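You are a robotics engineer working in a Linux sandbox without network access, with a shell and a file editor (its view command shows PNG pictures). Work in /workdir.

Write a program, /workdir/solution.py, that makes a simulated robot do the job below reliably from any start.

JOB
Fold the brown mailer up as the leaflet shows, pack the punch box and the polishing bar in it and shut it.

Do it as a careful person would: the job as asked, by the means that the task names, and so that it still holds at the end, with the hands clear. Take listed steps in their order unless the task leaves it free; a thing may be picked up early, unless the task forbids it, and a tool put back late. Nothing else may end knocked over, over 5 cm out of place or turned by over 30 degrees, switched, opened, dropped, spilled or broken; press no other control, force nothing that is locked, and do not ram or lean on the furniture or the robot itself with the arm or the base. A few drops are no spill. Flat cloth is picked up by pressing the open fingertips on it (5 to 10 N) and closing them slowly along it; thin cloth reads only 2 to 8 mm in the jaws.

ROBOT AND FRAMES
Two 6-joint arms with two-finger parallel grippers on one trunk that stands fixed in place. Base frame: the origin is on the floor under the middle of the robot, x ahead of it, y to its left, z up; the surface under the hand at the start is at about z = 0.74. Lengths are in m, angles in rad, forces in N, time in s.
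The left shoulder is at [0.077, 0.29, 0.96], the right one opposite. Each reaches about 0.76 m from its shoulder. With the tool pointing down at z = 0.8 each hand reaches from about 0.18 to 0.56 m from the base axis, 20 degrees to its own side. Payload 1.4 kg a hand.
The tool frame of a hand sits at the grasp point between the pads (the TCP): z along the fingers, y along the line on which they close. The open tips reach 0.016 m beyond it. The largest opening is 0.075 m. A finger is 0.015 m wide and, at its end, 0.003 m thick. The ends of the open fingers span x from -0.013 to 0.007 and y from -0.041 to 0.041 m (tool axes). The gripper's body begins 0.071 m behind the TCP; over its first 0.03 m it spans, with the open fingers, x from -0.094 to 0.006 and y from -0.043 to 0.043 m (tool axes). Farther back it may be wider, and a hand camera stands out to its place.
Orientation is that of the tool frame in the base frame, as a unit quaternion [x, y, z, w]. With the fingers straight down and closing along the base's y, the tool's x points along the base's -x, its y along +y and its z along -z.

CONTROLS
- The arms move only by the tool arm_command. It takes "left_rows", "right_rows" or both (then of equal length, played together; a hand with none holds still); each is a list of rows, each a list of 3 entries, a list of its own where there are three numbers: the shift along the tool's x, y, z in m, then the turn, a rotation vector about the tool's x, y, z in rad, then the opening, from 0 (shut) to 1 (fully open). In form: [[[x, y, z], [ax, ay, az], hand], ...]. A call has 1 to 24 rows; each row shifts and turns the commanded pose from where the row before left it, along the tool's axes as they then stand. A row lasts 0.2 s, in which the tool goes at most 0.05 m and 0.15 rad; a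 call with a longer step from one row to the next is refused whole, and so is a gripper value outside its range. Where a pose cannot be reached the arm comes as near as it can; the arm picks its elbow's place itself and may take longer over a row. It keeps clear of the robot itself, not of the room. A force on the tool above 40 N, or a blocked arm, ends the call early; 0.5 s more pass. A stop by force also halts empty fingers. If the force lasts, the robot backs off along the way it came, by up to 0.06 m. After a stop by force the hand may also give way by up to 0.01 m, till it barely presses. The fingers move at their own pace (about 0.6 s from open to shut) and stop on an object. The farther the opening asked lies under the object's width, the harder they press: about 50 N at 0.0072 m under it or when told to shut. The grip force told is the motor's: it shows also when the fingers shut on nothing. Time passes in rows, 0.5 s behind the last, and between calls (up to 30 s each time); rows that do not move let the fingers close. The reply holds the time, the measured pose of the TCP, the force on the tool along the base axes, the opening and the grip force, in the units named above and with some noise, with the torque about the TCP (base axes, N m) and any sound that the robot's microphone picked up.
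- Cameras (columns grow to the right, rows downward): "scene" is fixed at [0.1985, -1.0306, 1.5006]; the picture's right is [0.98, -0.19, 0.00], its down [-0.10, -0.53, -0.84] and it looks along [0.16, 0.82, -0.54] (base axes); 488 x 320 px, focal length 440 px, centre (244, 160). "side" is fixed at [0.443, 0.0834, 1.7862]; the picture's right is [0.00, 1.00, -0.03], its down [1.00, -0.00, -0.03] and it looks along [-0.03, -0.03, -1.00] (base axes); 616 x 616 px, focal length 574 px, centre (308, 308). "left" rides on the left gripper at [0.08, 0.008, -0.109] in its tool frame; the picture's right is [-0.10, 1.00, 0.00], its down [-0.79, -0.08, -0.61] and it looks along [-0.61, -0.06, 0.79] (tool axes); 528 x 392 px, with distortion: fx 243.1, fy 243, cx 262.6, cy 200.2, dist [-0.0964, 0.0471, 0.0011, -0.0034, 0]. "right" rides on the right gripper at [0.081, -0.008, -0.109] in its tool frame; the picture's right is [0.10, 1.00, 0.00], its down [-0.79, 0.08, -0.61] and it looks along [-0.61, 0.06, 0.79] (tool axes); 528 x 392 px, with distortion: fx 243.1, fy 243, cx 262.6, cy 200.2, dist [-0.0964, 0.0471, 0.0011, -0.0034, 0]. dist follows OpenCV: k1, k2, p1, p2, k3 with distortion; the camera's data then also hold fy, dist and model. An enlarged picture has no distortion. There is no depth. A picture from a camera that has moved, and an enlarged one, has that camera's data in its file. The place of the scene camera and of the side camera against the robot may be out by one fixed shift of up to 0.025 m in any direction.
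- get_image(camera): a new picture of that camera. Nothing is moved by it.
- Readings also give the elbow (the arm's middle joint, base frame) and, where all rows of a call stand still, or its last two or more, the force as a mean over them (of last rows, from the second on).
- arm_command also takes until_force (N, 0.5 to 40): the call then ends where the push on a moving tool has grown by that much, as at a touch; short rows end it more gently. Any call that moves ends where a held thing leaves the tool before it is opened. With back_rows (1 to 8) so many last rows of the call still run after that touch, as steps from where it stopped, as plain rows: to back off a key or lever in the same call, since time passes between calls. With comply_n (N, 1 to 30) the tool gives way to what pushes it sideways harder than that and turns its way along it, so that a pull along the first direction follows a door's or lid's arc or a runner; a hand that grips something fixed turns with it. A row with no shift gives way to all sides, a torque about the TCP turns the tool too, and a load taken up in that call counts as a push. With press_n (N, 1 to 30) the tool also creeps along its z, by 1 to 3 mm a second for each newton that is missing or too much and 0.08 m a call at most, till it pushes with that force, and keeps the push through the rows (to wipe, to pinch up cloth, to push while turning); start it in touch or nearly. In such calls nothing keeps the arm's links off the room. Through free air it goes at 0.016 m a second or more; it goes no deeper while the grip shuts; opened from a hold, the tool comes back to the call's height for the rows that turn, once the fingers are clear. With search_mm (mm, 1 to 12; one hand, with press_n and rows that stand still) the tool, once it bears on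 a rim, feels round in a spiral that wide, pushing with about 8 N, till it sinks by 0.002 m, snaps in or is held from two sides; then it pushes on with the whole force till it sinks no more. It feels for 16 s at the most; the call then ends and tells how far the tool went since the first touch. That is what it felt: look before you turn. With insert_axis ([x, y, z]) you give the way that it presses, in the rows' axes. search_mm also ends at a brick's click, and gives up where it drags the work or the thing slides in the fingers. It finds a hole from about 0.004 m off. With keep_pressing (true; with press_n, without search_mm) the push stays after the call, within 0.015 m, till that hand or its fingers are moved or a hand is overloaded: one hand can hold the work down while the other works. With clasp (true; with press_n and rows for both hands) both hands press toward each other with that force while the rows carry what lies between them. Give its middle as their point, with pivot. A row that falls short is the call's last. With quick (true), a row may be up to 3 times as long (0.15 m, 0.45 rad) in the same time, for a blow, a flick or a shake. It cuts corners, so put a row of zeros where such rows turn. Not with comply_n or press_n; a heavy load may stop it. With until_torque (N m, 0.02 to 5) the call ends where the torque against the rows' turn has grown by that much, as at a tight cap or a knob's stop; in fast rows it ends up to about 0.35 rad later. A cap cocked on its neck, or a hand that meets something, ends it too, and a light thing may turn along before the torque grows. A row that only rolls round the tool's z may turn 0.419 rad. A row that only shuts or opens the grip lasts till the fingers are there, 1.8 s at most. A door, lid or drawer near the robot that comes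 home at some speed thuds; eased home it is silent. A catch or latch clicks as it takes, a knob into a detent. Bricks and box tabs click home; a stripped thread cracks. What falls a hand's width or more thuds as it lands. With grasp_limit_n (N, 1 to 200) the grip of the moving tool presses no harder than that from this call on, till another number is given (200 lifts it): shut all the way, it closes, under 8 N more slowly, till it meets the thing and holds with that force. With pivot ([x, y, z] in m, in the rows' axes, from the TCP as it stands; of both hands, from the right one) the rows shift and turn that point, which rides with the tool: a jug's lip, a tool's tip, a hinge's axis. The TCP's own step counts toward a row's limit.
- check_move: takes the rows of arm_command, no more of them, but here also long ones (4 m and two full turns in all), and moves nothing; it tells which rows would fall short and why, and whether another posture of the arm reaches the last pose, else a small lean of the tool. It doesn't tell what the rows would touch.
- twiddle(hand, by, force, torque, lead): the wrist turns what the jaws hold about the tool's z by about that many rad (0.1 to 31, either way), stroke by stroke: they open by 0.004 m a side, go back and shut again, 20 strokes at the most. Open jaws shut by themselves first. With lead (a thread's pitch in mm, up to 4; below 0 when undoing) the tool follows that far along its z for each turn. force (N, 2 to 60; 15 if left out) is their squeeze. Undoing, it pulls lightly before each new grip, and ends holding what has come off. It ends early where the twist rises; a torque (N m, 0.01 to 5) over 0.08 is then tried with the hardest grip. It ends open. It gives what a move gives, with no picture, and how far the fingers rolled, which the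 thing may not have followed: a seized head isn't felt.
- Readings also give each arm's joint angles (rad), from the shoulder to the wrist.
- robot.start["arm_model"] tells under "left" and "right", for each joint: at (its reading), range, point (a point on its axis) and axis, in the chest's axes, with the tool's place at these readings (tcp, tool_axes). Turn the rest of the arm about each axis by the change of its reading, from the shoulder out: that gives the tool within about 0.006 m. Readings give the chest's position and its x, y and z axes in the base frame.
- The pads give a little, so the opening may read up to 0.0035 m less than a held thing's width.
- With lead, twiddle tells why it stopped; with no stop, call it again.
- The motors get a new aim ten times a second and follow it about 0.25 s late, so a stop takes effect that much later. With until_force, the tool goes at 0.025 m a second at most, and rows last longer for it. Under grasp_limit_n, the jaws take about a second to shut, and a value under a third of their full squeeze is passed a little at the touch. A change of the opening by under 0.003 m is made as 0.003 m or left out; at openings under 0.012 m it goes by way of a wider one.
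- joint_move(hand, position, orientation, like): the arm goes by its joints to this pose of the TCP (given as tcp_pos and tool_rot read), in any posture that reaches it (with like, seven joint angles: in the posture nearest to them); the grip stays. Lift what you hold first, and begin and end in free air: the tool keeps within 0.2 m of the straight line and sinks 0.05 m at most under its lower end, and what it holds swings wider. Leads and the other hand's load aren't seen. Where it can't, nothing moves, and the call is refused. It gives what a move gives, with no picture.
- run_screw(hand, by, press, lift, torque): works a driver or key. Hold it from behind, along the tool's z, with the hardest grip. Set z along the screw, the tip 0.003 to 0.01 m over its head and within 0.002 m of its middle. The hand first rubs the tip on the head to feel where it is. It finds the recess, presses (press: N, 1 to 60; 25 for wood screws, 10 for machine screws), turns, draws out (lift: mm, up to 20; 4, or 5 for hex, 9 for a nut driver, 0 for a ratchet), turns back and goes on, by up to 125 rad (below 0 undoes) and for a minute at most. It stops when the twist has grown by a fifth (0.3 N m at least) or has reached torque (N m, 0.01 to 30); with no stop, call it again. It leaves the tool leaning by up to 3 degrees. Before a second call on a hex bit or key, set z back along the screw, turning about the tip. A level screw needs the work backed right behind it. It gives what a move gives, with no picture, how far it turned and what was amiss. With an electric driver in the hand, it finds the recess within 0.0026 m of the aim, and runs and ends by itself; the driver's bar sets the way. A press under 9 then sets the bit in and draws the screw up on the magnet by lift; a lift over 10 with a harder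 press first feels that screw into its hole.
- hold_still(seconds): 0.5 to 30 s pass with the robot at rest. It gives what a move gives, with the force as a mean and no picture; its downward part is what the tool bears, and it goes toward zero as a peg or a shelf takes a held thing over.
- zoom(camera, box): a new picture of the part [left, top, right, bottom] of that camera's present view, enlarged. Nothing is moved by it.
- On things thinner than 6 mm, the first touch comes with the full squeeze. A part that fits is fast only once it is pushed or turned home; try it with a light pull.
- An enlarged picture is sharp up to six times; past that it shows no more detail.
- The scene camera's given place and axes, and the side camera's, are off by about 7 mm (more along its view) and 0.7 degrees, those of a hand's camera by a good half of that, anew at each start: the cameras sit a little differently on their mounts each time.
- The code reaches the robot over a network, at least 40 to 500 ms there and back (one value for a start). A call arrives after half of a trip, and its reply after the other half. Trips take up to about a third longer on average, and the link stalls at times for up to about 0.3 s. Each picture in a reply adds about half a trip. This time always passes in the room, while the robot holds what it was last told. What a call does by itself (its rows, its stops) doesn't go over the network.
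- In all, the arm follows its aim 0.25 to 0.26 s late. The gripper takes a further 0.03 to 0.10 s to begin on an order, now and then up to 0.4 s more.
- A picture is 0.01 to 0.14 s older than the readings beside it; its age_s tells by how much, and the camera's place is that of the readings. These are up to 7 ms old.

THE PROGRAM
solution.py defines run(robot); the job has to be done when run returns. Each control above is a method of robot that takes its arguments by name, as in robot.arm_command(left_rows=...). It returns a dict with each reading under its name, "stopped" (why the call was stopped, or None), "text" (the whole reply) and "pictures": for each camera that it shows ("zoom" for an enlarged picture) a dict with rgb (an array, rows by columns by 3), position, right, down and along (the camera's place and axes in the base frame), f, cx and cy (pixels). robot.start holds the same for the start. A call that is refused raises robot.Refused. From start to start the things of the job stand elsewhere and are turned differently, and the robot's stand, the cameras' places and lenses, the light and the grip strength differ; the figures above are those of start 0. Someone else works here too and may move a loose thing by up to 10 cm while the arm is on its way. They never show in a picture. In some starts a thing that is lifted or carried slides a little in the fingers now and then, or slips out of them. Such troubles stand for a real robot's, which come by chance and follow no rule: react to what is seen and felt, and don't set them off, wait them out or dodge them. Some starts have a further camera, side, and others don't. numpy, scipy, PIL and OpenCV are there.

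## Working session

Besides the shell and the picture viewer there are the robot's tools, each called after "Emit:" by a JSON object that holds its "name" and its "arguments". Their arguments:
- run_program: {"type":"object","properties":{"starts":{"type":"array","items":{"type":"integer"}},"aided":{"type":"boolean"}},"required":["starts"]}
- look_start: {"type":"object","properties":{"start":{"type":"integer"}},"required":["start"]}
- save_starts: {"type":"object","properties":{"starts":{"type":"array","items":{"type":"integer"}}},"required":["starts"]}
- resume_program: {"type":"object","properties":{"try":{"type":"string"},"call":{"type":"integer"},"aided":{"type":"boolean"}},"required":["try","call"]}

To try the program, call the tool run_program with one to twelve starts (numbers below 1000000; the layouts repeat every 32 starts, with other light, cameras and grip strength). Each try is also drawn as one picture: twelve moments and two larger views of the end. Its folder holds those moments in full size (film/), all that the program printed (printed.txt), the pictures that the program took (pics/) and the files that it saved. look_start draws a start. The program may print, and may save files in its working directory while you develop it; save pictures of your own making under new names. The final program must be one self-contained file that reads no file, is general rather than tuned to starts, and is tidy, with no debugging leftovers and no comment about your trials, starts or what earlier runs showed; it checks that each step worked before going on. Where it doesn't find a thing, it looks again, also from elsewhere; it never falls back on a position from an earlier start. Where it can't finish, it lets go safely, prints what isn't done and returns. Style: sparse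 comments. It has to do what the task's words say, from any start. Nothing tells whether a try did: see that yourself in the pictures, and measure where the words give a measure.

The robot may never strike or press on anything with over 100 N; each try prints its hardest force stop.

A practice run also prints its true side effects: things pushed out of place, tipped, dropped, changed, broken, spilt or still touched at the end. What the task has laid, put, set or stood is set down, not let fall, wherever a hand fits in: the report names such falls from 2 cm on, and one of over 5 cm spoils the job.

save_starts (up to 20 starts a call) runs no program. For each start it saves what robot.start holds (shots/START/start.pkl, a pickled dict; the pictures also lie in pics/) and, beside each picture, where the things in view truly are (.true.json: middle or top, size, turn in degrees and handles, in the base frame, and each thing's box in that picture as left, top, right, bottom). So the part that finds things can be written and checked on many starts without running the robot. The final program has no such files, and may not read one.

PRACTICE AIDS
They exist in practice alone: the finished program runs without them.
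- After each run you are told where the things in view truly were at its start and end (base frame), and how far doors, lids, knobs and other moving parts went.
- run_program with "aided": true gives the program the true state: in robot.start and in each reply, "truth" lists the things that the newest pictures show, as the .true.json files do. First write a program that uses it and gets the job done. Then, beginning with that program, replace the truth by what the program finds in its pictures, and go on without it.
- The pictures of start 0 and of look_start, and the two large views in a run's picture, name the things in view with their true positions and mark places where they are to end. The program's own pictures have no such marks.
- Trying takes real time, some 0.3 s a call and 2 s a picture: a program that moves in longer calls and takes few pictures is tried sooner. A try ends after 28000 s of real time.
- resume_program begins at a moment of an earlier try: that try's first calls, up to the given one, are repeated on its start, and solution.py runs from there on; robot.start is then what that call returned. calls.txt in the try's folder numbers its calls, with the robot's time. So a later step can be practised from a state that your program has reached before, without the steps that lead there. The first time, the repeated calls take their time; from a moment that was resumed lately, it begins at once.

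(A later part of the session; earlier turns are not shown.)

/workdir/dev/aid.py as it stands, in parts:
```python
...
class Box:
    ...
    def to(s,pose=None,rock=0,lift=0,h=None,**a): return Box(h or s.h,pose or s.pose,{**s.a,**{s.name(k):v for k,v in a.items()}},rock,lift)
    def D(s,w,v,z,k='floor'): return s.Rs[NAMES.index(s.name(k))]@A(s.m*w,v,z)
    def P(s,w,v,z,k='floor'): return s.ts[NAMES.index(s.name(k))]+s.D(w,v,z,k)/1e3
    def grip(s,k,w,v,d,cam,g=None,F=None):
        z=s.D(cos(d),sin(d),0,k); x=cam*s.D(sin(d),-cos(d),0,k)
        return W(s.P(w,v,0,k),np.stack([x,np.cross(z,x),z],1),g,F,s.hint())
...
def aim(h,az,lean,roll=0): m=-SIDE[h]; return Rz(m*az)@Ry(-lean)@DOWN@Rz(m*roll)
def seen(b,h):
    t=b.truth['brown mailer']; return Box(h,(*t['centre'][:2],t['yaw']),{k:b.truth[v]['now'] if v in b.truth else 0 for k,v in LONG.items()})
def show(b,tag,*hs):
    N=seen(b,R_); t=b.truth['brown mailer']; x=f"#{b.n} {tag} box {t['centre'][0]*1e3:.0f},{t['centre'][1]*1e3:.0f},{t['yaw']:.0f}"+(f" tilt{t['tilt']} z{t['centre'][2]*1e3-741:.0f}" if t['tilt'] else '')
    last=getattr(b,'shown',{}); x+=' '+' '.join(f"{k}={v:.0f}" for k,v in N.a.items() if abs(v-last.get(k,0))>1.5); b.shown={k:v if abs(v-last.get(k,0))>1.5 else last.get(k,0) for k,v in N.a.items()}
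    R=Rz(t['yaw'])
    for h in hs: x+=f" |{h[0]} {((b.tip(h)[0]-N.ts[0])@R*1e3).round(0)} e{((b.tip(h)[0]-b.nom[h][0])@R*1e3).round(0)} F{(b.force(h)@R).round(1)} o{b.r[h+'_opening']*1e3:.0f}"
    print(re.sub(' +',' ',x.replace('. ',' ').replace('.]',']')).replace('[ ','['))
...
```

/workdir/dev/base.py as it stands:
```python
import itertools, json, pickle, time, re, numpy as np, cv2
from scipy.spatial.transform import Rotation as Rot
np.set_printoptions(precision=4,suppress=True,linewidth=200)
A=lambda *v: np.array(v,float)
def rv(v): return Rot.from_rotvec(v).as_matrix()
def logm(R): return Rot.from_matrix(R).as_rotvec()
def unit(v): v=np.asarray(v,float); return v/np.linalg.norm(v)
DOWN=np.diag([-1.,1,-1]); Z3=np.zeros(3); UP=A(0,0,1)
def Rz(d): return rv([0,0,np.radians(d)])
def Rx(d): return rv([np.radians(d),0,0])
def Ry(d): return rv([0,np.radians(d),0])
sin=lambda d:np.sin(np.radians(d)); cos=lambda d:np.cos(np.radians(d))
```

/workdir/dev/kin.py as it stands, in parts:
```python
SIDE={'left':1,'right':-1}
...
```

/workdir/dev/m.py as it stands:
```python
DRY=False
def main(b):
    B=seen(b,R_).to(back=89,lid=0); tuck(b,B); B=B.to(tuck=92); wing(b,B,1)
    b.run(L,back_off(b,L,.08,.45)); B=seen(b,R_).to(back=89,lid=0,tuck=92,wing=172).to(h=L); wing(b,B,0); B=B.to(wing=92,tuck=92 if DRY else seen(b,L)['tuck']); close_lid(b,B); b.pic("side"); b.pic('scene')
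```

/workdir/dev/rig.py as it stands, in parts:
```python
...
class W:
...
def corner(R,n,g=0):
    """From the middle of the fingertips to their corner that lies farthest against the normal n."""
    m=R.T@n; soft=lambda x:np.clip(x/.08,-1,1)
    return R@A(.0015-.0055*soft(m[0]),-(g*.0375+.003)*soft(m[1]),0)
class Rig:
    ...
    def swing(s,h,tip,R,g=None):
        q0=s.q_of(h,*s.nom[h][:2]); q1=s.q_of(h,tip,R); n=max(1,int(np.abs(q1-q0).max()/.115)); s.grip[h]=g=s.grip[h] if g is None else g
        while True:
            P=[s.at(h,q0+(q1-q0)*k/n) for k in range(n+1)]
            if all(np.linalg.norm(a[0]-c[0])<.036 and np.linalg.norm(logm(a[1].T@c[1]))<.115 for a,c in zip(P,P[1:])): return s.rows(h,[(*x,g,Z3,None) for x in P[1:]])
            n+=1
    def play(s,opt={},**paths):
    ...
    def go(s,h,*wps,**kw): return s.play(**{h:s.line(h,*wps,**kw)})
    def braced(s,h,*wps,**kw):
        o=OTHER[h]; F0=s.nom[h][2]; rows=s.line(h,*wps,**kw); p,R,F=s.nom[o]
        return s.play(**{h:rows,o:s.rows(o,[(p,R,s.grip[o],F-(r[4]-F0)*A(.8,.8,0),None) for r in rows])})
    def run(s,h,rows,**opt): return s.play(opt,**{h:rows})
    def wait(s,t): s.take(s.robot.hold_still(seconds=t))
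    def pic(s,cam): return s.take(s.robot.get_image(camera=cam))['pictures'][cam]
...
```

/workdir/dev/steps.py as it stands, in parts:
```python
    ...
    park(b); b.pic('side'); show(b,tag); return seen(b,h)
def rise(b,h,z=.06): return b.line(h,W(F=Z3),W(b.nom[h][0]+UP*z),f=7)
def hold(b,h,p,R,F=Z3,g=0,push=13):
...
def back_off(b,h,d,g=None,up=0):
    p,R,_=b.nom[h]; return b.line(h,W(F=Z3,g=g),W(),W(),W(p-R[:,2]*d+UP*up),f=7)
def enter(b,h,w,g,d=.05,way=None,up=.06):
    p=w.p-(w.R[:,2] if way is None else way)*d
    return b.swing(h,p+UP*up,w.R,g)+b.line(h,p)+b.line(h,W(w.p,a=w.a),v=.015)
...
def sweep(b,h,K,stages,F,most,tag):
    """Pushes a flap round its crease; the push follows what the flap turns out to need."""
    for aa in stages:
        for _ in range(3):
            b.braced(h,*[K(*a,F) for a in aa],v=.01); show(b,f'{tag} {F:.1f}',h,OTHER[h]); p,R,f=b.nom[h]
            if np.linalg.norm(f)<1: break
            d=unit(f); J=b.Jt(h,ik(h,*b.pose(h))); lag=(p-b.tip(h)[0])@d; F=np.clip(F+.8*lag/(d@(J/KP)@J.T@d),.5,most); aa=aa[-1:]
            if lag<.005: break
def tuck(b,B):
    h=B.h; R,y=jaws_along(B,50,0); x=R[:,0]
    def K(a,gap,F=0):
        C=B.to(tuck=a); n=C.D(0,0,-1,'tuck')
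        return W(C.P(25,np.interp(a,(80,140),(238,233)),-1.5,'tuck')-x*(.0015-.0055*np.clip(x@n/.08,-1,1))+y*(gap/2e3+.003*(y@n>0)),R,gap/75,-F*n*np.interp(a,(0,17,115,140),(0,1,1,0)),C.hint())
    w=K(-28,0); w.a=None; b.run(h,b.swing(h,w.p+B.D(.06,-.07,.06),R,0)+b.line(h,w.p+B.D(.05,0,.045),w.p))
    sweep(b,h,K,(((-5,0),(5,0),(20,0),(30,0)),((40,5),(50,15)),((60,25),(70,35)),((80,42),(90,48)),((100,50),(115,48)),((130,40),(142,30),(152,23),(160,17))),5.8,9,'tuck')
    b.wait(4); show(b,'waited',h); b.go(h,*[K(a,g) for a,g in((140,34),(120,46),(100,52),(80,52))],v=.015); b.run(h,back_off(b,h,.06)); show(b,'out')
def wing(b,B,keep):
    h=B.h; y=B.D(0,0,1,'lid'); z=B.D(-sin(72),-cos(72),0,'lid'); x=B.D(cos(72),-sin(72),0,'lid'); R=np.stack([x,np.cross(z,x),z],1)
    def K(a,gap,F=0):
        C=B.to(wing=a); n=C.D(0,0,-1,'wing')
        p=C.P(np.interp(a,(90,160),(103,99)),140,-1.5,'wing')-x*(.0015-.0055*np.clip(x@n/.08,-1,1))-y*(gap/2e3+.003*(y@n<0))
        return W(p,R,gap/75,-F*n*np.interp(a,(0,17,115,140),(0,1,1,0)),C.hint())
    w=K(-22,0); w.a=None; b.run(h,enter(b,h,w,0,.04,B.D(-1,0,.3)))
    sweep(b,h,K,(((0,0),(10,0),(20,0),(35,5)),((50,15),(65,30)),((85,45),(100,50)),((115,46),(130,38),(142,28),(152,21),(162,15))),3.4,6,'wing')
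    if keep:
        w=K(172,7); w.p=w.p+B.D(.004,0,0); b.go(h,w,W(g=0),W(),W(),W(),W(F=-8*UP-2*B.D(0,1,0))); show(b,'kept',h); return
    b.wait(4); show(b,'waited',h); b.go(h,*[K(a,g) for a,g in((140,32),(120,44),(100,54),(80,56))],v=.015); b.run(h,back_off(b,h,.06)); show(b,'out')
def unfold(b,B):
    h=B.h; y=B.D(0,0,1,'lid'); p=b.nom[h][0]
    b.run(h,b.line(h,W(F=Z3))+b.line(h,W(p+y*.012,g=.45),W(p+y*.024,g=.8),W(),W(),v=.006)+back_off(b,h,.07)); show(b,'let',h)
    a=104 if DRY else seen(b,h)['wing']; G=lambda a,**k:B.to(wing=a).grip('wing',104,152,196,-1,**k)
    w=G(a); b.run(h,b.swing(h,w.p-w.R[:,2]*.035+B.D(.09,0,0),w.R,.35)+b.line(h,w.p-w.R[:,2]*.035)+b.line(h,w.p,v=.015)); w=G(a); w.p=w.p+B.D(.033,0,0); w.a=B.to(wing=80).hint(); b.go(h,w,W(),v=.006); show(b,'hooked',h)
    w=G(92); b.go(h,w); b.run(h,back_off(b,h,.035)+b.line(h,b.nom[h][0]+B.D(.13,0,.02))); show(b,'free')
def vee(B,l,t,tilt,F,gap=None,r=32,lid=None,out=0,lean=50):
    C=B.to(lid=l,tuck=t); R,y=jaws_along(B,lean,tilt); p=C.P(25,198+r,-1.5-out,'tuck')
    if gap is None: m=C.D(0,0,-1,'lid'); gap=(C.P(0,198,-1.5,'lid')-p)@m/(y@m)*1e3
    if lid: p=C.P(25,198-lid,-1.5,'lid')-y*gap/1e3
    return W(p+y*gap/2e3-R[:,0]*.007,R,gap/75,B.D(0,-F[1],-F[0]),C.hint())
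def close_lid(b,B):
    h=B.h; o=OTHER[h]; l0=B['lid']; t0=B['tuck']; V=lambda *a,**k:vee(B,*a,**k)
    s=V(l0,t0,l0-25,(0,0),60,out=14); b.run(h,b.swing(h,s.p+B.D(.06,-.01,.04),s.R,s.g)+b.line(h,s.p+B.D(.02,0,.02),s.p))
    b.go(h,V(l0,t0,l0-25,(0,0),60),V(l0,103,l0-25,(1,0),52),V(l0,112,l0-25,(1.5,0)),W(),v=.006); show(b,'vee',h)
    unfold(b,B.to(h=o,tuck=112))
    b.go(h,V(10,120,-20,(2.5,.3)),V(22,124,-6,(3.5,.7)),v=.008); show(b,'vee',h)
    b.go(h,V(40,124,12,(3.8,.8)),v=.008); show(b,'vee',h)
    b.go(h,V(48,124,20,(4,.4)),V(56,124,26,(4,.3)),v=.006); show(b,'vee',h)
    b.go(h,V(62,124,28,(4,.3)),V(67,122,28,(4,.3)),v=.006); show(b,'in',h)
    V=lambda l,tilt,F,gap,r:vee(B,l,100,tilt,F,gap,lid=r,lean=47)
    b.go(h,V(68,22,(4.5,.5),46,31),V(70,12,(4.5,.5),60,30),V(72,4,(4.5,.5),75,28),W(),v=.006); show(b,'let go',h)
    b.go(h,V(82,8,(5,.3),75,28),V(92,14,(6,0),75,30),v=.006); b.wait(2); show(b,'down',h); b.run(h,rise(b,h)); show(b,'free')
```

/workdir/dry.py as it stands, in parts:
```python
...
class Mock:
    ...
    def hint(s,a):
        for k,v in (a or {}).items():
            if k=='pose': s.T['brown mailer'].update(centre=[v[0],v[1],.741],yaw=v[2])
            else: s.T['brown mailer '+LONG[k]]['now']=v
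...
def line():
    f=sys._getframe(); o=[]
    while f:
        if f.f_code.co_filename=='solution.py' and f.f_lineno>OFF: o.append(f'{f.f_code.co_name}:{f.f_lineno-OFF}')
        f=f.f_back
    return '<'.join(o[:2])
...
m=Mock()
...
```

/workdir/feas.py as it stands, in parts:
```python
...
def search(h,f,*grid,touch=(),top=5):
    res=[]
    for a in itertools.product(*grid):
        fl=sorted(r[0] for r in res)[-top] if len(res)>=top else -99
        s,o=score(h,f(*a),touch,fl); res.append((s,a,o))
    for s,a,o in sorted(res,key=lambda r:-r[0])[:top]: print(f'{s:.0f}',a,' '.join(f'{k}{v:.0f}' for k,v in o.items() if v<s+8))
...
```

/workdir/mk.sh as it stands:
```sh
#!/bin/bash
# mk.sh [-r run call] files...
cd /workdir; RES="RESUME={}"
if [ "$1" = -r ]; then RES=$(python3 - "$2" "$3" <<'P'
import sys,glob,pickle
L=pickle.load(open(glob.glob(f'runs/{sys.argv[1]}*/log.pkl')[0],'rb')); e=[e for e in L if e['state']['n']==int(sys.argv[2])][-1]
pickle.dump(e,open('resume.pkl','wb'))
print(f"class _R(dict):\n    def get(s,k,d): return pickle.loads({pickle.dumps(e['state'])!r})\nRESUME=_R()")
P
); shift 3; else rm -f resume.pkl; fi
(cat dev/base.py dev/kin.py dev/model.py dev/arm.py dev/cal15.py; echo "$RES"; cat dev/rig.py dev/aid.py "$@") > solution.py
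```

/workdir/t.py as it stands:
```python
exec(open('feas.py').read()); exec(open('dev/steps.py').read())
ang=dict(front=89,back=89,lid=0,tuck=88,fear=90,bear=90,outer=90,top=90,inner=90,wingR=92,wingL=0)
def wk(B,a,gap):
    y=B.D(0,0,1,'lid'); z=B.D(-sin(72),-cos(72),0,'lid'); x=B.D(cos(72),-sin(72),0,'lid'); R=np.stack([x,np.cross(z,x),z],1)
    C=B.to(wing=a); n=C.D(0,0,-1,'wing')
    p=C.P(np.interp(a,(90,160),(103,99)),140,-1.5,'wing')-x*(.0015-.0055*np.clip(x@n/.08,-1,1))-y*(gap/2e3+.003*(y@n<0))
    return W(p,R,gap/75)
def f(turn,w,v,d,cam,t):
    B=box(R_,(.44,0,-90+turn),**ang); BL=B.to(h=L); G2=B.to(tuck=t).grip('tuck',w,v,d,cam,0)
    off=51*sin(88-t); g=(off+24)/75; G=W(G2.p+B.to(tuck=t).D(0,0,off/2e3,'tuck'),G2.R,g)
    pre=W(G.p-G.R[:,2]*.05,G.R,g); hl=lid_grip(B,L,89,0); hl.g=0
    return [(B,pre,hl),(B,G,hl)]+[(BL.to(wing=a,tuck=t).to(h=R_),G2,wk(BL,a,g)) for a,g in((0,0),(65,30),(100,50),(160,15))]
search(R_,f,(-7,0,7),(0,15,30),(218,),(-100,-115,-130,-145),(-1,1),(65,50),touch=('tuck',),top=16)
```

```bash
cd /workdir && sed -i '$d' t.py && cat >> t.py <<'E'
search(R_,f,(-7,0,7),(0,15,30),(218,),(-90,-100,-110,-120),(-1,),(77,),touch=('tuck',),top=10)
search(R_,f,(-7,0,7),(0,15,30),(218,),(-90,-100,-110,-120),(-1,),(84,),touch=('tuck',),top=6)
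E
python3 t.py
```

```text
32 (7, 15, 218, -90, -1, 77) J32 hands32
30 (0, 0, 218, -100, -1, 77) J30
29 (7, 30, 218, -90, -1, 77) J29
29 (-7, 30, 218, -100, -1, 77) J29
28 (7, 0, 218, -90, -1, 77) J31 hands28
28 (0, 15, 218, -100, -1, 77) J28
28 (-7, 15, 218, -100, -1, 77) J28
27 (-7, 0, 218, -100, -1, 77) J27
26 (0, 30, 218, -100, -1, 77) J26
25 (-7, 0, 218, -110, -1, 77) J25
20 (0, 0, 218, -90, -1, 84) J20 plate22
20 (0, 15, 218, -90, -1, 84) J20 plate22
18 (-7, 0, 218, -100, -1, 84) J18 plate21
17 (0, 30, 218, -90, -1, 84) J17 plate22
15 (-7, 15, 218, -100, -1, 84) J15 plate20
15 (7, 0, 218, -90, -1, 84) J15 plate20
```

```bash
cd /workdir && python3 - <<'E'
s=open('dev/steps.py').read()
a=s.index('def wing('); c=s.index('def vee(')
s=s[:a]+'''def wing(b,B):
    h=B.h; y=B.D(0,0,1,'lid'); z=B.D(-sin(72),-cos(72),0,'lid'); x=B.D(cos(72),-sin(72),0,'lid'); R=np.stack([x,np.cross(z,x),z],1)
    def K(a,gap,F=0,r=None):
        C=B.to(wing=a); n=C.D(0,0,-1,'wing')
        p=C.P(67+(r or np.interp(a,(80,150),(36,29))),143,-1.5,'wing')-x*(.0015-.0055*np.clip(x@n/.08,-1,1))-y*(gap/2e3+.003*(y@n<0))
        return W(p,R,gap/75,-F*n*np.interp(a,(0,17,115,140),(0,1,1,0)),C.hint())
    w=K(-22,0); w.a=None; b.run(h,enter(b,h,w,0,.04,B.D(-1,0,.3)))
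    sweep(b,h,K,(((0,0),(10,0),(20,0),(35,5)),((50,15),(65,30)),((85,45),(100,48)),((115,43),(130,35),(142,27),(152,20),(162,14))),3.2,6,'wing')
    b.wait(3); show(b,'waited',h); b.go(h,*[K(a,g,0,27) for a,g in((140,30),(120,40),(100,46),(75,46))],v=.015); show(b,'eased',h)
    b.go(h,b.nom[h][0]+B.D(.06,0,.01)); show(b,'out')
def take_tuck(b,B):
    h=B.h; C=B.to(tuck=78); w=C.grip('tuck',10,218,-97,-1); low=W(w.p+C.D(0,0,.005,'tuck'),w.R)
    b.run(h,b.swing(h,low.p-w.R[:,2]*.045+B.D(.1,0,.03),w.R,.55)+b.line(h,low.p-w.R[:,2]*.045)+b.line(h,low.p,v=.015)+b.line(h,W(w.p,g=0,a=w.a),W(),W(),W(),W())); show(b,'tuck held',h); return C
'''+s[c:]
s=s.replace("    unfold(b,B.to(h=o,tuck=112))\n","")
open('dev/steps.py','w').write(s)
open('dev/m.py','w').write('''DRY=False
def main(b):
    B=seen(b,R_).to(back=89,lid=0); wing(b,B); B=take_tuck(b,B.to(wing=92))
    b.play(**{L:back_off(b,L,.08,.45),R_:b.line(R_,W(F=-7*UP))}); show(b,'swapped',R_); B=B.to(h=L); wing(b,B)
    b.run(R_,back_off(b,R_,.045,.45)+b.line(R_,b.nom[R_][0]+B.D(-.14,0,.03))); B=B.to(wing=92,lid=11,tuck=90) if DRY else look_(b); close_lid(b,B); b.pic("side"); b.pic('scene')
def look_(b): show(b,'alone'); return seen(b,L)
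''')
E
./mk.sh -r 054 194 dev/steps.py dev/m.py && python3 dry.py
```

```text
dry ok 27 calls 527 scall 8 take_tuck:178<main:197: r BODY-tuck 0, r BODY-wingR 0
```

```bash
cd /workdir && python3 - <<'E'
s=open('dev/steps.py').read()
s=s.replace("b.run(h,b.swing(h,low.p-w.R[:,2]*.045+B.D(.1,0,.03),w.R,.55)+b.line(h,low.p-w.R[:,2]*.045)","b.run(h,b.line(h,b.nom[h][0]+B.D(.05,-.08,.03))+b.swing(h,low.p-w.R[:,2]*.045+B.D(.18,0,.03),w.R,.55)+b.line(h,low.p-w.R[:,2]*.045)")
open('dev/steps.py','w').write(s)
E
./mk.sh -r 054 194 dev/steps.py dev/m.py && python3 dry.py
```

```text
FAIL limit right [-0.09  0.79  1.53  1.38  0.38 -2.12] [ 0.4297 -0.1743  0.8657] ['main:197', 'take_tuck:178']
```

```bash
cd /workdir && python3 - <<'E'
s=open('dev/steps.py').read()
s=s.replace("b.run(h,b.line(h,b.nom[h][0]+B.D(.05,-.08,.03))+b.swing(h,low.p-w.R[:,2]*.045+B.D(.18,0,.03),w.R,.55)+b.line(h,low.p-w.R[:,2]*.045)","b.run(h,b.swing(h,A(.33,.3*SIDE[h],.95),aim(h,50,15),.55)+b.swing(h,low.p-w.R[:,2]*.045+B.D(.15,0,.03),w.R,.55)+b.line(h,low.p-w.R[:,2]*.045)")
open('dev/steps.py','w').write(s)
E
./mk.sh -r 054 194 dev/steps.py dev/m.py && python3 dry.py
```

```text
dry ok 27 calls 530 s
```

Emit:
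{"name": "resume_program", "arguments": {"try": "054_start15", "call": 194, "aided": true}}

```text
start 15: the program crashed; ended at 510 s after 20 calls; force stops 0; side effects: mailer flap is still touched; picture: runs/055_start15/film.png
truly, at the start (base frame, m): brown mailer middle [0.432, 0.01, 0.741], turned -82.0 degrees; punch box middle [0.43, 0.319, 0.748], turned -140.0 degrees; brown mailer inside top [0.436, 0.011, 0.743], turned -82.0 degrees; polishing bar middle [0.533, -0.288, 0.748], turned -51.0 degrees; brown mailer left front ear middle [0.343, 0.093, 0.741], turned to -0.0 degrees (shut 90.0, open 0.0); brown mailer left outer wall middle [0.416, 0.117, 0.741], turned to -0.0 degrees (shut 90.0, open 0.0); brown mailer left wall top middle [0.411, 0.149, 0.741], turned to -0.0 degrees (shut 90.0, open 0.0); brown mailer left inner wall middle [0.407, 0.181, 0.741], turned to -0.0 degrees (shut 90.0, open 0.0); brown mailer front wall middle [0.356, -0.001, 0.741], turned to 0.0 degrees (shut 90.0, open 0.0); brown mailer left back ear middle [0.493, 0.116, 0.741], turned to 0.0 degrees (shut 90.0, open 0.0); brown mailer right front ear middle [0.372, -0.096, 0.741], turned to -0.0 degrees (shut 90.0, open 0.0); brown mailer back wall middle [0.509, 0.021, 0.741], turned to -0.0 degrees (shut 90.0, open 0.0); brown mailer right outer wall middle [0.448, -0.097, 0.741], turned to -0.0 degrees (shut 90.0, open 0.0); brown mailer left lid wing middle [0.57, 0.12, 0.741], turned to 0.0 degrees (shut 90.0, open 0.0); brown mailer right wall top middle [0.453, -0.129, 0.741], turned to -0.0 degrees (shut 90.0, open 0.0); brown mailer right back ear middle [0.521, -0.073, 0.741], turned to 0.0 degrees (shut 90.0, open 0.0)
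truly, at the end (base frame, m): brown mailer middle [0.423, -0.001, 0.741], turned -83.0 degrees; punch box middle [0.426, -0.002, 0.751], turned 98.0 degrees; brown mailer inside top [0.427, -0.001, 0.743], turned -83.0 degrees; polishing bar middle [0.428, 0.003, 0.768], turned 96.0 degrees; brown mailer tuck flap middle [0.449, 0.002, 0.898], turned to 79.1 degrees (shut 90.0, open 0.0); brown mailer lid middle [0.472, 0.005, 0.846], turned to -1.2 degrees (shut 90.0, open 0.0); brown mailer right lid wing middle [0.46, -0.064, 0.847], turned to 89.7 degrees (shut 90.0, open 0.0); brown mailer left lid wing middle [0.443, 0.069, 0.847], turned to 89.5 degrees (shut 90.0, open 0.0); brown mailer left wall top middle [0.414, 0.073, 0.8], turned to 94.1 degrees (shut 90.0, open 0.0); brown mailer left outer wall middle [0.413, 0.077, 0.771], turned to 89.5 degrees (shut 90.0, open 0.0); brown mailer right wall top middle [0.433, -0.076, 0.801], turned to 82.6 degrees (shut 90.0, open 0.0); brown mailer left inner wall middle [0.414, 0.07, 0.771], turned to 85.2 degrees (shut 90.0, open 0.0); brown mailer back wall middle [0.471, 0.005, 0.771], turned to 89.5 degrees (shut 90.0, open 0.0); brown mailer right inner wall middle [0.433, -0.072, 0.773], turned to 96.6 degrees (shut 90.0, open 0.0); brown mailer front wall middle [0.376, -0.007, 0.771], turned to 89.6 degrees (shut 90.0, open 0.0); brown mailer right outer wall middle [0.434, -0.079, 0.771], turned to 89.6 degrees (shut 90.0, open 0.0)
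truly, parts that move: brown mailer left front ear turns from 90 (shut) to 0 (open) degrees: -0 at the start, -0 to -0 on the way, -0 at the end; brown mailer left outer wall turns from 90 (shut) to 0 (open) degrees: -0 at the start, -0 to 89.5 on the way, 89.5 at the end; brown mailer left wall top turns from 90 (shut) to 0 (open) degrees: -0 at the start, -0 to 94.4 on the way, 94.1 at the end; brown mailer left inner wall turns from 90 (shut) to 0 (open) degrees: -0 at the start, -0 to 85.2 on the way, 85.2 at the end; brown mailer front wall turns from 90 (shut) to 0 (open) degrees: 0 at the start, 0 to 89.6 on the way, 89.6 at the end; brown mailer left back ear turns from 90 (shut) to 0 (open) degrees: 0 at the start, 0 to 0 on the way, 0 at the end; brown mailer right front ear turns from 90 (shut) to 0 (open) degrees: -0 at the start, -0 to 89.4 on the way, 89.4 at the end; brown mailer back wall turns from 90 (shut) to 0 (open) degrees: -0 at the start, -0 to 90.4 on the way, 89.5 at the end
.9 -0.3] o30 |l [-58 45 98] e[-1 -3 -4] F[1.1 -1.7 -10.5] o2
#198 wing 1.6 box 422,0,-84 wingR=96 |r [65 41 91] e[1 2 -0] F[-2 -0.3 -0.5] o48 |l [-57 44 98] e[-1 -4 -4] F[0.8 -2.6 -10.3] o2
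#199 wing 1.8 box 424,-1,-83 wingR=157 |r [47 43 88] e[6 -0 -4] F[-3.1 1.7 -0.1] o14 |l [-59 44 98] e[-2 -4 -4] F[-0.3 -2.4 -10.4] o2
#200 waited box 424,-1,-83 |r [46 43 88] e[6 -0 -4] F[-2.9 1.6 -0.1] o14
#201 eased box 424,-1,-83 wingR=90 |r [76 47 93] e[-1 1 1] F[0.5 -0 0.6] o46
#202 out box 424,-1,-83 
#204 tuck held box 424,-1,-83 tuck=79 |r [8 30 157] e[-1 2 2] F[-0.2 0.8 -0 ] o2
#205 swapped box 424,-1,-83 |r [6 30 154] e[-3 1 -1] F[0.2 0.4 -6.4] o2
#207 wing 3.2 box 424,-1,-83 wingL=39 |l [-96 30 93] e[4 -5 1] F[0.8 -2.4 -0.6] o6 |r [6 30 154] e[-4 2 -1] F[-1.1 2.2 -6.3] o2
#208 wing 2.4 box 424,-1,-83 wingL=66 |l [-83 32 93] e[2 -2 1] F[2.8 0 -0.8] o30 |r [5 30 154] e[-4 1 -1] F[-1.3 1.3 -6.6] o2
#209 wing 1.8 box 423,-1,-83 wingL=101 |l [-63 41 92] e[1 1 0] F[2.2 0.4 -0.7] o49 |r [5 30 154] e[-5 1 -1] F[-0.9 0.3 -6.4] o2
#210 wing 1.3 box 423,-1,-83 wingL=157 |l [-44 42 88] e[-2 -4 -4] F[2.2 1 -1.1] o14 |r [7 32 154] e[-3 2 -1] F[0.3 -0.4 -6.1] o2
#211 waited box 423,-1,-83 |l [-44 42 88] e[-2 -4 -4] F[2 0.9 -0.9] o14
#212 eased box 423,-1,-83 wingL=90 |l [-77 50 91] e[0 1 -1] F[-0.6 -0.1 0.2] o46
#213 out box 423,-1,-83 
Traceback (most recent call last):
  File "solution.py", line 253, in run
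    try: main(b)
         ~~~~^^^
  File "solution.py", line 464, in main
    b.run(R_,back_off(b,R_,.045,.45)+b.line(R_,b.nom[R_][0]+B.D(-.14,0,.03))); B=B.to(wing=92,lid=11,tuck=90) if DRY else look_(b); close_lid(b,B); b.pic("side"); b.pic('scene')
    ~~~~~^^^^^^^^^^^^^^^^^^^^^^^^^^^^^^^^^^^^^^^^^^^^^^^^^^^^^^^^^^^^^^^^^^^^
  File "solution.py", line 215, in run
    def run(s,h,rows,**opt): return s.play(opt,**{h:rows})
                                    ~~~~~~^^^^^^^^^^^^^^^^
  File "solution.py", line 205, in play
    r=s.take(s.robot.arm_command(**a,**opt))
             ~~~~~~~~~~~~~~~~~~~^^^^^^^^^^^
Refused: row 1 steps farther than a row can; nothing moved
```

```bash
cd /workdir
sed -i 's/return b.line(h,W(F=Z3,g=g),W(),W(),W(p-R\[:,2\]\*d+UP\*up),f=7)/return b.line(h,W(F=Z3,g=g),W(),W(),W(p-R[:,2]*d+UP*up),f=3.5)/' dev/steps.py && cat > dev/m.py <<'E'
DRY=False
def main(b):
    B=seen(b,L)
    b.run(R_,back_off(b,R_,.045,.45)+b.line(R_,b.nom[R_][0]+B.D(-.14,0,.03))); B=B.to(wing=92,lid=11,tuck=90) if DRY else look_(b); close_lid(b,B); b.pic("side"); b.pic('scene')
def look_(b): show(b,'alone'); return seen(b,L)
E
./mk.sh -r 055 213 dev/steps.py dev/m.py && python3 dry.py
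```

```text
dry ok 10 calls 532 s
```

Emit:
{"name": "resume_program", "arguments": {"try": "055_start15", "call": 213, "aided": true}}

```text
start 15: the program ran to its end; ended at 532 s after 13 calls; force stops 0; side effects: none; picture: runs/056_start15/film.png
truly, at the start (base frame, m): brown mailer middle [0.432, 0.01, 0.741], turned -82.0 degrees; punch box middle [0.43, 0.319, 0.748], turned -140.0 degrees; brown mailer inside top [0.436, 0.011, 0.743], turned -82.0 degrees; polishing bar middle [0.533, -0.288, 0.748], turned -51.0 degrees; brown mailer left front ear middle [0.343, 0.093, 0.741], turned to -0.0 degrees (shut 90.0, open 0.0); brown mailer left outer wall middle [0.416, 0.117, 0.741], turned to -0.0 degrees (shut 90.0, open 0.0); brown mailer left wall top middle [0.411, 0.149, 0.741], turned to -0.0 degrees (shut 90.0, open 0.0); brown mailer left inner wall middle [0.407, 0.181, 0.741], turned to -0.0 degrees (shut 90.0, open 0.0); brown mailer front wall middle [0.356, -0.001, 0.741], turned to 0.0 degrees (shut 90.0, open 0.0); brown mailer left back ear middle [0.493, 0.116, 0.741], turned to 0.0 degrees (shut 90.0, open 0.0); brown mailer right front ear middle [0.372, -0.096, 0.741], turned to -0.0 degrees (shut 90.0, open 0.0); brown mailer back wall middle [0.509, 0.021, 0.741], turned to -0.0 degrees (shut 90.0, open 0.0); brown mailer right outer wall middle [0.448, -0.097, 0.741], turned to -0.0 degrees (shut 90.0, open 0.0); brown mailer left lid wing middle [0.57, 0.12, 0.741], turned to 0.0 degrees (shut 90.0, open 0.0); brown mailer right wall top middle [0.453, -0.129, 0.741], turned to -0.0 degrees (shut 90.0, open 0.0); brown mailer right back ear middle [0.521, -0.073, 0.741], turned to 0.0 degrees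 (shut 90.0, open 0.0)
truly, at the end (base frame, m): brown mailer middle [0.416, 0.0, 0.741], turned -80.0 degrees; punch box middle [0.419, -0.001, 0.751], turned 101.0 degrees; brown mailer inside top [0.42, 0.001, 0.743], turned -80.0 degrees; polishing bar middle [0.42, 0.004, 0.768], turned 99.0 degrees; brown mailer tuck flap middle [0.373, -0.007, 0.799], turned to 102.4 degrees (shut 90.0, open 0.0); brown mailer lid middle [0.418, 0.001, 0.813], turned to 73.1 degrees (shut 90.0, open 0.0); brown mailer left wall top middle [0.403, 0.074, 0.8], turned to 94.0 degrees (shut 90.0, open 0.0); brown mailer left lid wing middle [0.401, 0.066, 0.792], turned to 89.4 degrees (shut 90.0, open 0.0); brown mailer front wall middle [0.369, -0.008, 0.771], turned to 89.3 degrees (shut 90.0, open 0.0); brown mailer left outer wall middle [0.402, 0.078, 0.771], turned to 89.5 degrees (shut 90.0, open 0.0); brown mailer right lid wing middle [0.425, -0.066, 0.792], turned to 89.6 degrees (shut 90.0, open 0.0); brown mailer right wall top middle [0.43, -0.074, 0.801], turned to 82.5 degrees (shut 90.0, open 0.0); brown mailer back wall middle [0.462, 0.009, 0.771], turned to 91.1 degrees (shut 90.0, open 0.0); brown mailer right front ear middle [0.403, -0.078, 0.77], turned to 89.4 degrees (shut 90.0, open 0.0); brown mailer right inner wall middle [0.429, -0.07, 0.773], turned to 96.7 degrees (shut 90.0, open 0.0); brown mailer right outer wall middle [0.43, -0.077, 0.771], turned to 89.6 degrees (shut 90.0, open 0.0)
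truly, parts that move: brown mailer left front ear turns from 90 (shut) to 0 (open) degrees: -0 at the start, -0 to 89.4 on the way, 89.4 at the end; brown mailer left outer wall turns from 90 (shut) to 0 (open) degrees: -0 at the start, -0 to 89.6 on the way, 89.5 at the end; brown mailer left wall top turns from 90 (shut) to 0 (open) degrees: -0 at the start, -0 to 94.3 on the way, 94 at the end; brown mailer left inner wall turns from 90 (shut) to 0 (open) degrees: -0 at the start, -0 to 85.3 on the way, 85.3 at the end; brown mailer front wall turns from 90 (shut) to 0 (open) degrees: 0 at the start, 0 to 89.6 on the way, 89.3 at the end; brown mailer left back ear turns from 90 (shut) to 0 (open) degrees: 0 at the start, 0 to 0 on the way, 0 at the end; brown mailer right front ear turns from 90 (shut) to 0 (open) degrees: -0 at the start, -0 to 89.4 on the way, 89.4 at the end; brown mailer back wall turns from 90 (shut) to 0 (open) degrees: -0 at the start, -0 to 91.3 on the way, 91.1 at the end
#214 alone box 423,-1,-83 front=90 back=90 lid=7 tuck=79 fearL=89 bearL=89 outerL=90 topL=94 innerL=85 wingL=90 fearR=89 bearR=89 outerR=90 topR=83 innerR=97 wingR=90
#216 vee box 423,-1,-83 lid=14 tuck=114 |l [-21 25 134] e[-0 -2 -1] F[0.3 0.3 -2.1] o35
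#217 vee box 423,-1,-83 lid=30 tuck=122 |l [-22 3 117] e[-1 -9 -5] F[-0.3 0.2 -3.4] o32
#218 vee box 423,-1,-83 back=91 lid=46 |l [-22 -14 100] e[-2 -8 -8] F[-0.5 0.1 -3.1] o32
#219 vee box 423,-1,-83 lid=62 |l [-23 -23 83] e[-3 -6 -8] F[0.7 0.7 -4.3] o32
#220 in box 424,-1,-83 lid=75 tuck=110 |l [-24 -29 68] e[-3 -9 -9] F[1.4 1.6 -4.9] o37
#221 let go box 416,0,-80 lid=72 tuck=103 |l [-26 -41 75] e[-5 1 -8] F[-1.7 -2 -1 ] o74
#223 down box 416,0,-80 lid=92 tuck=90 |l [-23 -44 51] e[-2 -0 -4] F[0.5 0.2 -6.6] o75
#224 free box 416,0,-80 lid=73 tuck=102
```

```bash
cd /workdir && cut -c1-200 runs/048_start15/printed.txt | tail -12; cut -c1-250 runs/049_start15/printed.txt; tail -15 runs/056_start15/calls.txt | cut -c1-200
```

```text
#229 steady box 440,2,-68 front=89 back=59 lid=7 tuck=50 fearL=89 bearL=89 outerL=90 topL=89 innerL=90 wingL=92 fearR=89 bearR=89 outerR=90 topR=87 innerR=92 wingR=93 |r [40 -49 38] e[0 -0 -3] F[0.5 -
#231 push box 440,2,-68 back=68 lid=26 tuck=59 |l [-25 64 148] e[-1 0 -3] F[0.8 -0.7 -1.7] o44
#232 vee box 440,2,-68 lid=48 tuck=72 |l [-26 33 130] e[-2 -5 -2] F[1.5 0.1 -5.6] o40
#233 vee box 440,2,-68 lid=69 tuck=85 |l [-27 9 104] e[-3 -5 -8] F[-0.4 1.2 -3.6] o43
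#234 alone box 444,3,-65 back=66 |l [-28 8 103] e[-4 -3 -9] F[-0.4 0.9 -3 ] o44
#235 vee box 444,3,-65 lid=89 tuck=80 |l [-30 -7 81] e[-5 -2 -9] F[-0.3 1.6 -2 ] o41
#236 in box 449,1,-64 back=68 lid=92 tuck=78 |l [-28 -12 73] e[1 4 3] F[1.1 0.9 -5 ] o48
#237 let go box 449,1,-64 |l [-29 -27 79] e[2 13 1] F[-0.6 -2.1 -2.3] o75
#239 down box 449,1,-64 |l [-23 -18 66] e[6 11 11] F[1.9 -0.6 -7.1] o75
#241 end box 449,1,-64 
#242 slid box 445,-1,-62 front=89 back=69 lid=92 tuck=78 fearL=89 bearL=89 outerL=90 topL=89 innerL=90 wingL=92 fearR=89 bearR=89 outerR=90 topR=87 innerR=92 wingR=92 |l [-22 -43 85] e[-1 -5 -3] F[-1.1 -1.7 -2.3] o75
#243 push box 445,-1,-62 |l [-23 -46 84] e[-2 -4 -2] F[-0 -3.3 -6 ] o75
#244 push box 445,-1,-62 |l [-23 -49 83] e[-2 -7 -3] F[-0.7 -4.9 -7.5] o75
#245 push box 445,-1,-62 back=70 tuck=79 |l [-24 -52 82] e[-3 -10 -4] F[-0.7 -6.9 -10.5] o75
#246 push box 445,-1,-62 topL=86 innerL=93 |l [-20 -48 79] e[2 5 2] F[0.2 -3.8 -10.1] o75
#247 push box 445,-1,-62 topR=85 innerR=94 |l [-17 -47 77] e[5 16 10] F[2.6 -2.2 -13 ] o75
#248 held box 445,-1,-62 topL=83 innerL=96 topR=83 innerR=96 |l [-17 -47 76] e[5 15 10] F[2.4 -2.2 -12.8] o75
#249 free box 445,-1,-62 
#253 end box 445,-1,-62 
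212 508.9 s arm_command
213 510.3 s arm_command
214 513.2 s arm_command
215 515.8 s arm_command
216 518.2 s arm_command
217 519.6 s arm_command
218 521.0 s arm_command
219 522.4 s arm_command
220 523.8 s arm_command
221 526.0 s arm_command
222 527.8 s arm_command
223 530.4 s hold_still
224 531.5 s arm_command
225 531.6 s get_image
226 531.8 s get_image
```

View /workdir/runs/056_start15/film.png

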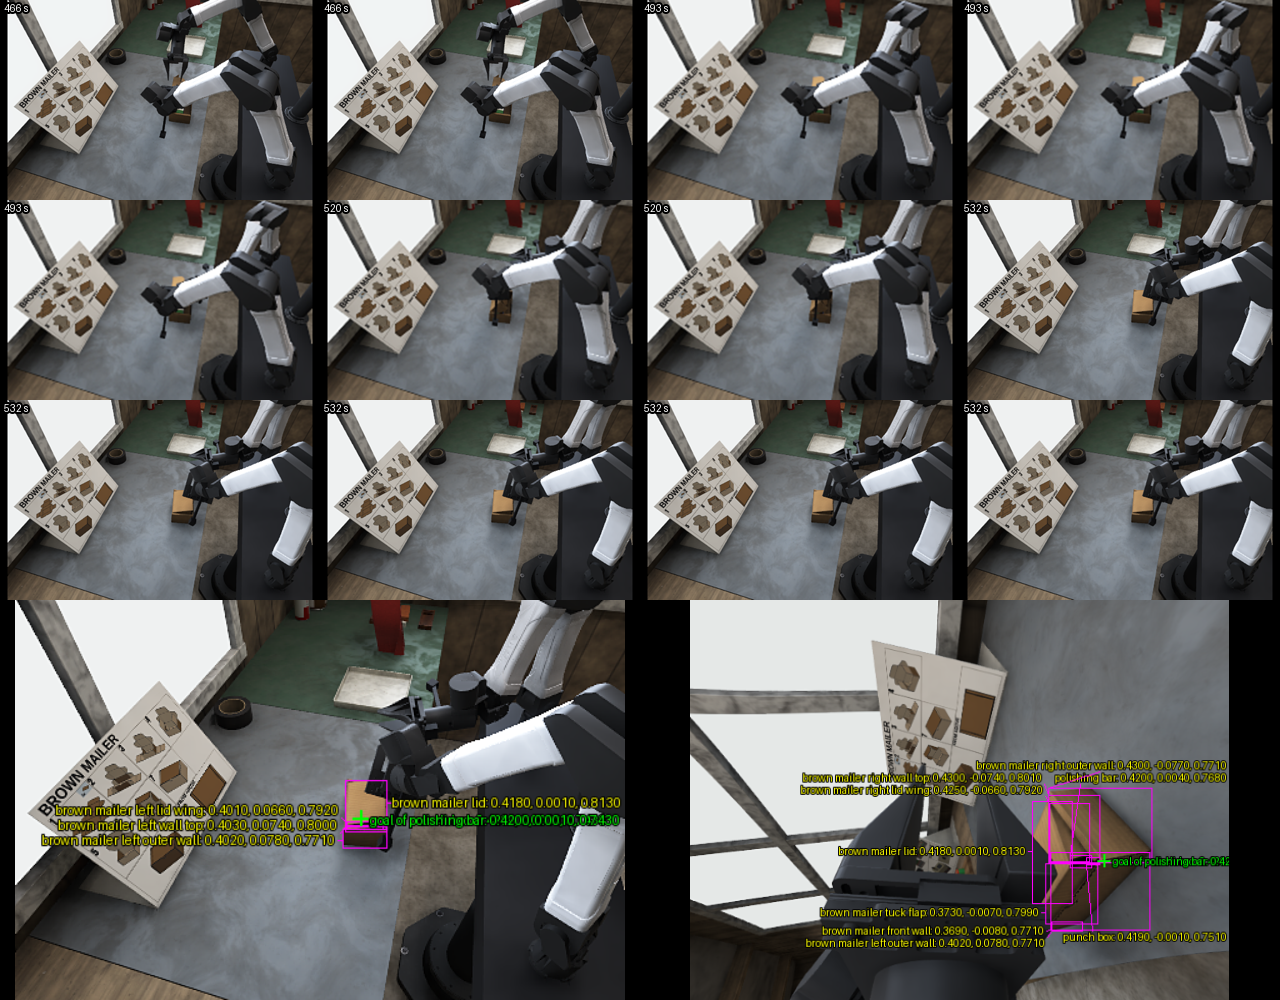

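```bash
cd /workdir
python3 - <<'E'
s=open('dev/steps.py').read()
a=s.index("    sweep(b,h,K,(((-5,0)"); c=s.index('def wing(')
s=s[:a]+'''    sweep(b,h,K,(((-5,0),(5,0),(20,0),(30,0)),((40,0),(50,0)),((60,0),(70,0)),((80,0),(90,0)),((100,0),)),5.8,9,'tuck')
    b.wait(2); show(b,'waited',h); b.braced(h,K(90,0,2),K(70,0,1),K(50,0),K(30,0),v=.015); b.run(h,back_off(b,h,.06)); show(b,'out')
'''+s[c:]
s=s.replace("C=B.to(tuck=78); w=C.grip('tuck',10,218,-97,-1); low=W(w.p+C.D(0,0,.005,'tuck'),w.R)","C=B; w=C.grip('tuck',10,216,-105,-1); low=w")
a=s.index("def close_lid(")
s=s[:a]+'''def close_lid(b,B):
    h=B.h; l0=B['lid']; t0=B['tuck']; V=lambda *a,**k:vee(B,*a,**k)
    s=V(l0,t0,l0-25,(0,0),60,out=14); b.run(h,b.swing(h,s.p+B.D(.06,-.01,.04),s.R,s.g)+b.line(h,s.p+B.D(.02,0,.02),s.p))
    b.go(h,V(l0,t0,l0-25,(0,0),60),V(l0+8,80,l0-20,(2,0),56),V(l0+10,100,l0-18,(3,0),50),v=.006); show(b,'pushed',h)
    b.go(h,V(l0+12,112,l0-16,(3,0)),V(l0+14,119,l0-14,(3,0)),W(),v=.006); show(b,'vee',h)
    b.go(h,V(40,119,12,(3.2,.6)),v=.008); show(b,'vee',h)
    b.go(h,V(48,119,20,(3.3,.4)),V(56,119,26,(3.3,.3)),v=.006); show(b,'vee',h)
    b.go(h,V(62,119,28,(3.3,.3)),V(68,119,28,(3.5,.3)),v=.006); show(b,'in',h)
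    b.go(h,W(g=.7),W(),W(),W(F=Z3),v=.006); show(b,'let go',h); b.go(h,b.nom[h][0]+B.D(.02,0,.07)); show(b,'off',h)
    R=aim(h,60,25); P=lambda l:B.to(lid=l).P(5,180,-1.5,'lid')-corner(R,UP)
    b.run(h,b.swing(h,P(60)+UP*.02,R,0)+b.line(h,P(65),W(P(75),F=-2*UP),W(P(91),F=-4*UP),W(F=-9*UP),v=.006)); show(b,'down',h); b.wait(20); b.run(h,rise(b,h)); show(b,'free'); b.wait(10); show(b,'later')
'''
s=s.replace("W(F=Z3),W(b.nom[h][0]+UP*z),f=7)","W(F=Z3),W(b.nom[h][0]+UP*z),f=4)")
open('dev/steps.py','w').write(s)
open('dev/m.py','w').write('''DRY=False
def main(b):
    B=seen(b,R_).to(back=89,lid=0); tuck(b,B); B=B.to(tuck=55) if DRY else look_(b,R_).to(lid=0); wing(b,B); B=take_tuck(b,B.to(wing=92))
    b.play(**{L:back_off(b,L,.08,.45),R_:b.line(R_,W(F=-7*UP))}); show(b,'swapped',R_); B=B.to(h=L); wing(b,B)
    b.run(R_,back_off(b,R_,.045,.45)+b.line(R_,b.nom[R_][0]+B.D(-.14,0,.03))); B=B.to(wing=92,lid=9) if DRY else look_(b,L); close_lid(b,B); b.pic("side"); b.pic('scene')
def look_(b,h): show(b,'alone'); return seen(b,h)
''')
E
./mk.sh -r 053 184 dev/steps.py dev/m.py && python3 dry.py
```

```text
dry ok 36 calls 558 scall 9 wing:172<main:197: r joint(mrad) 70
```

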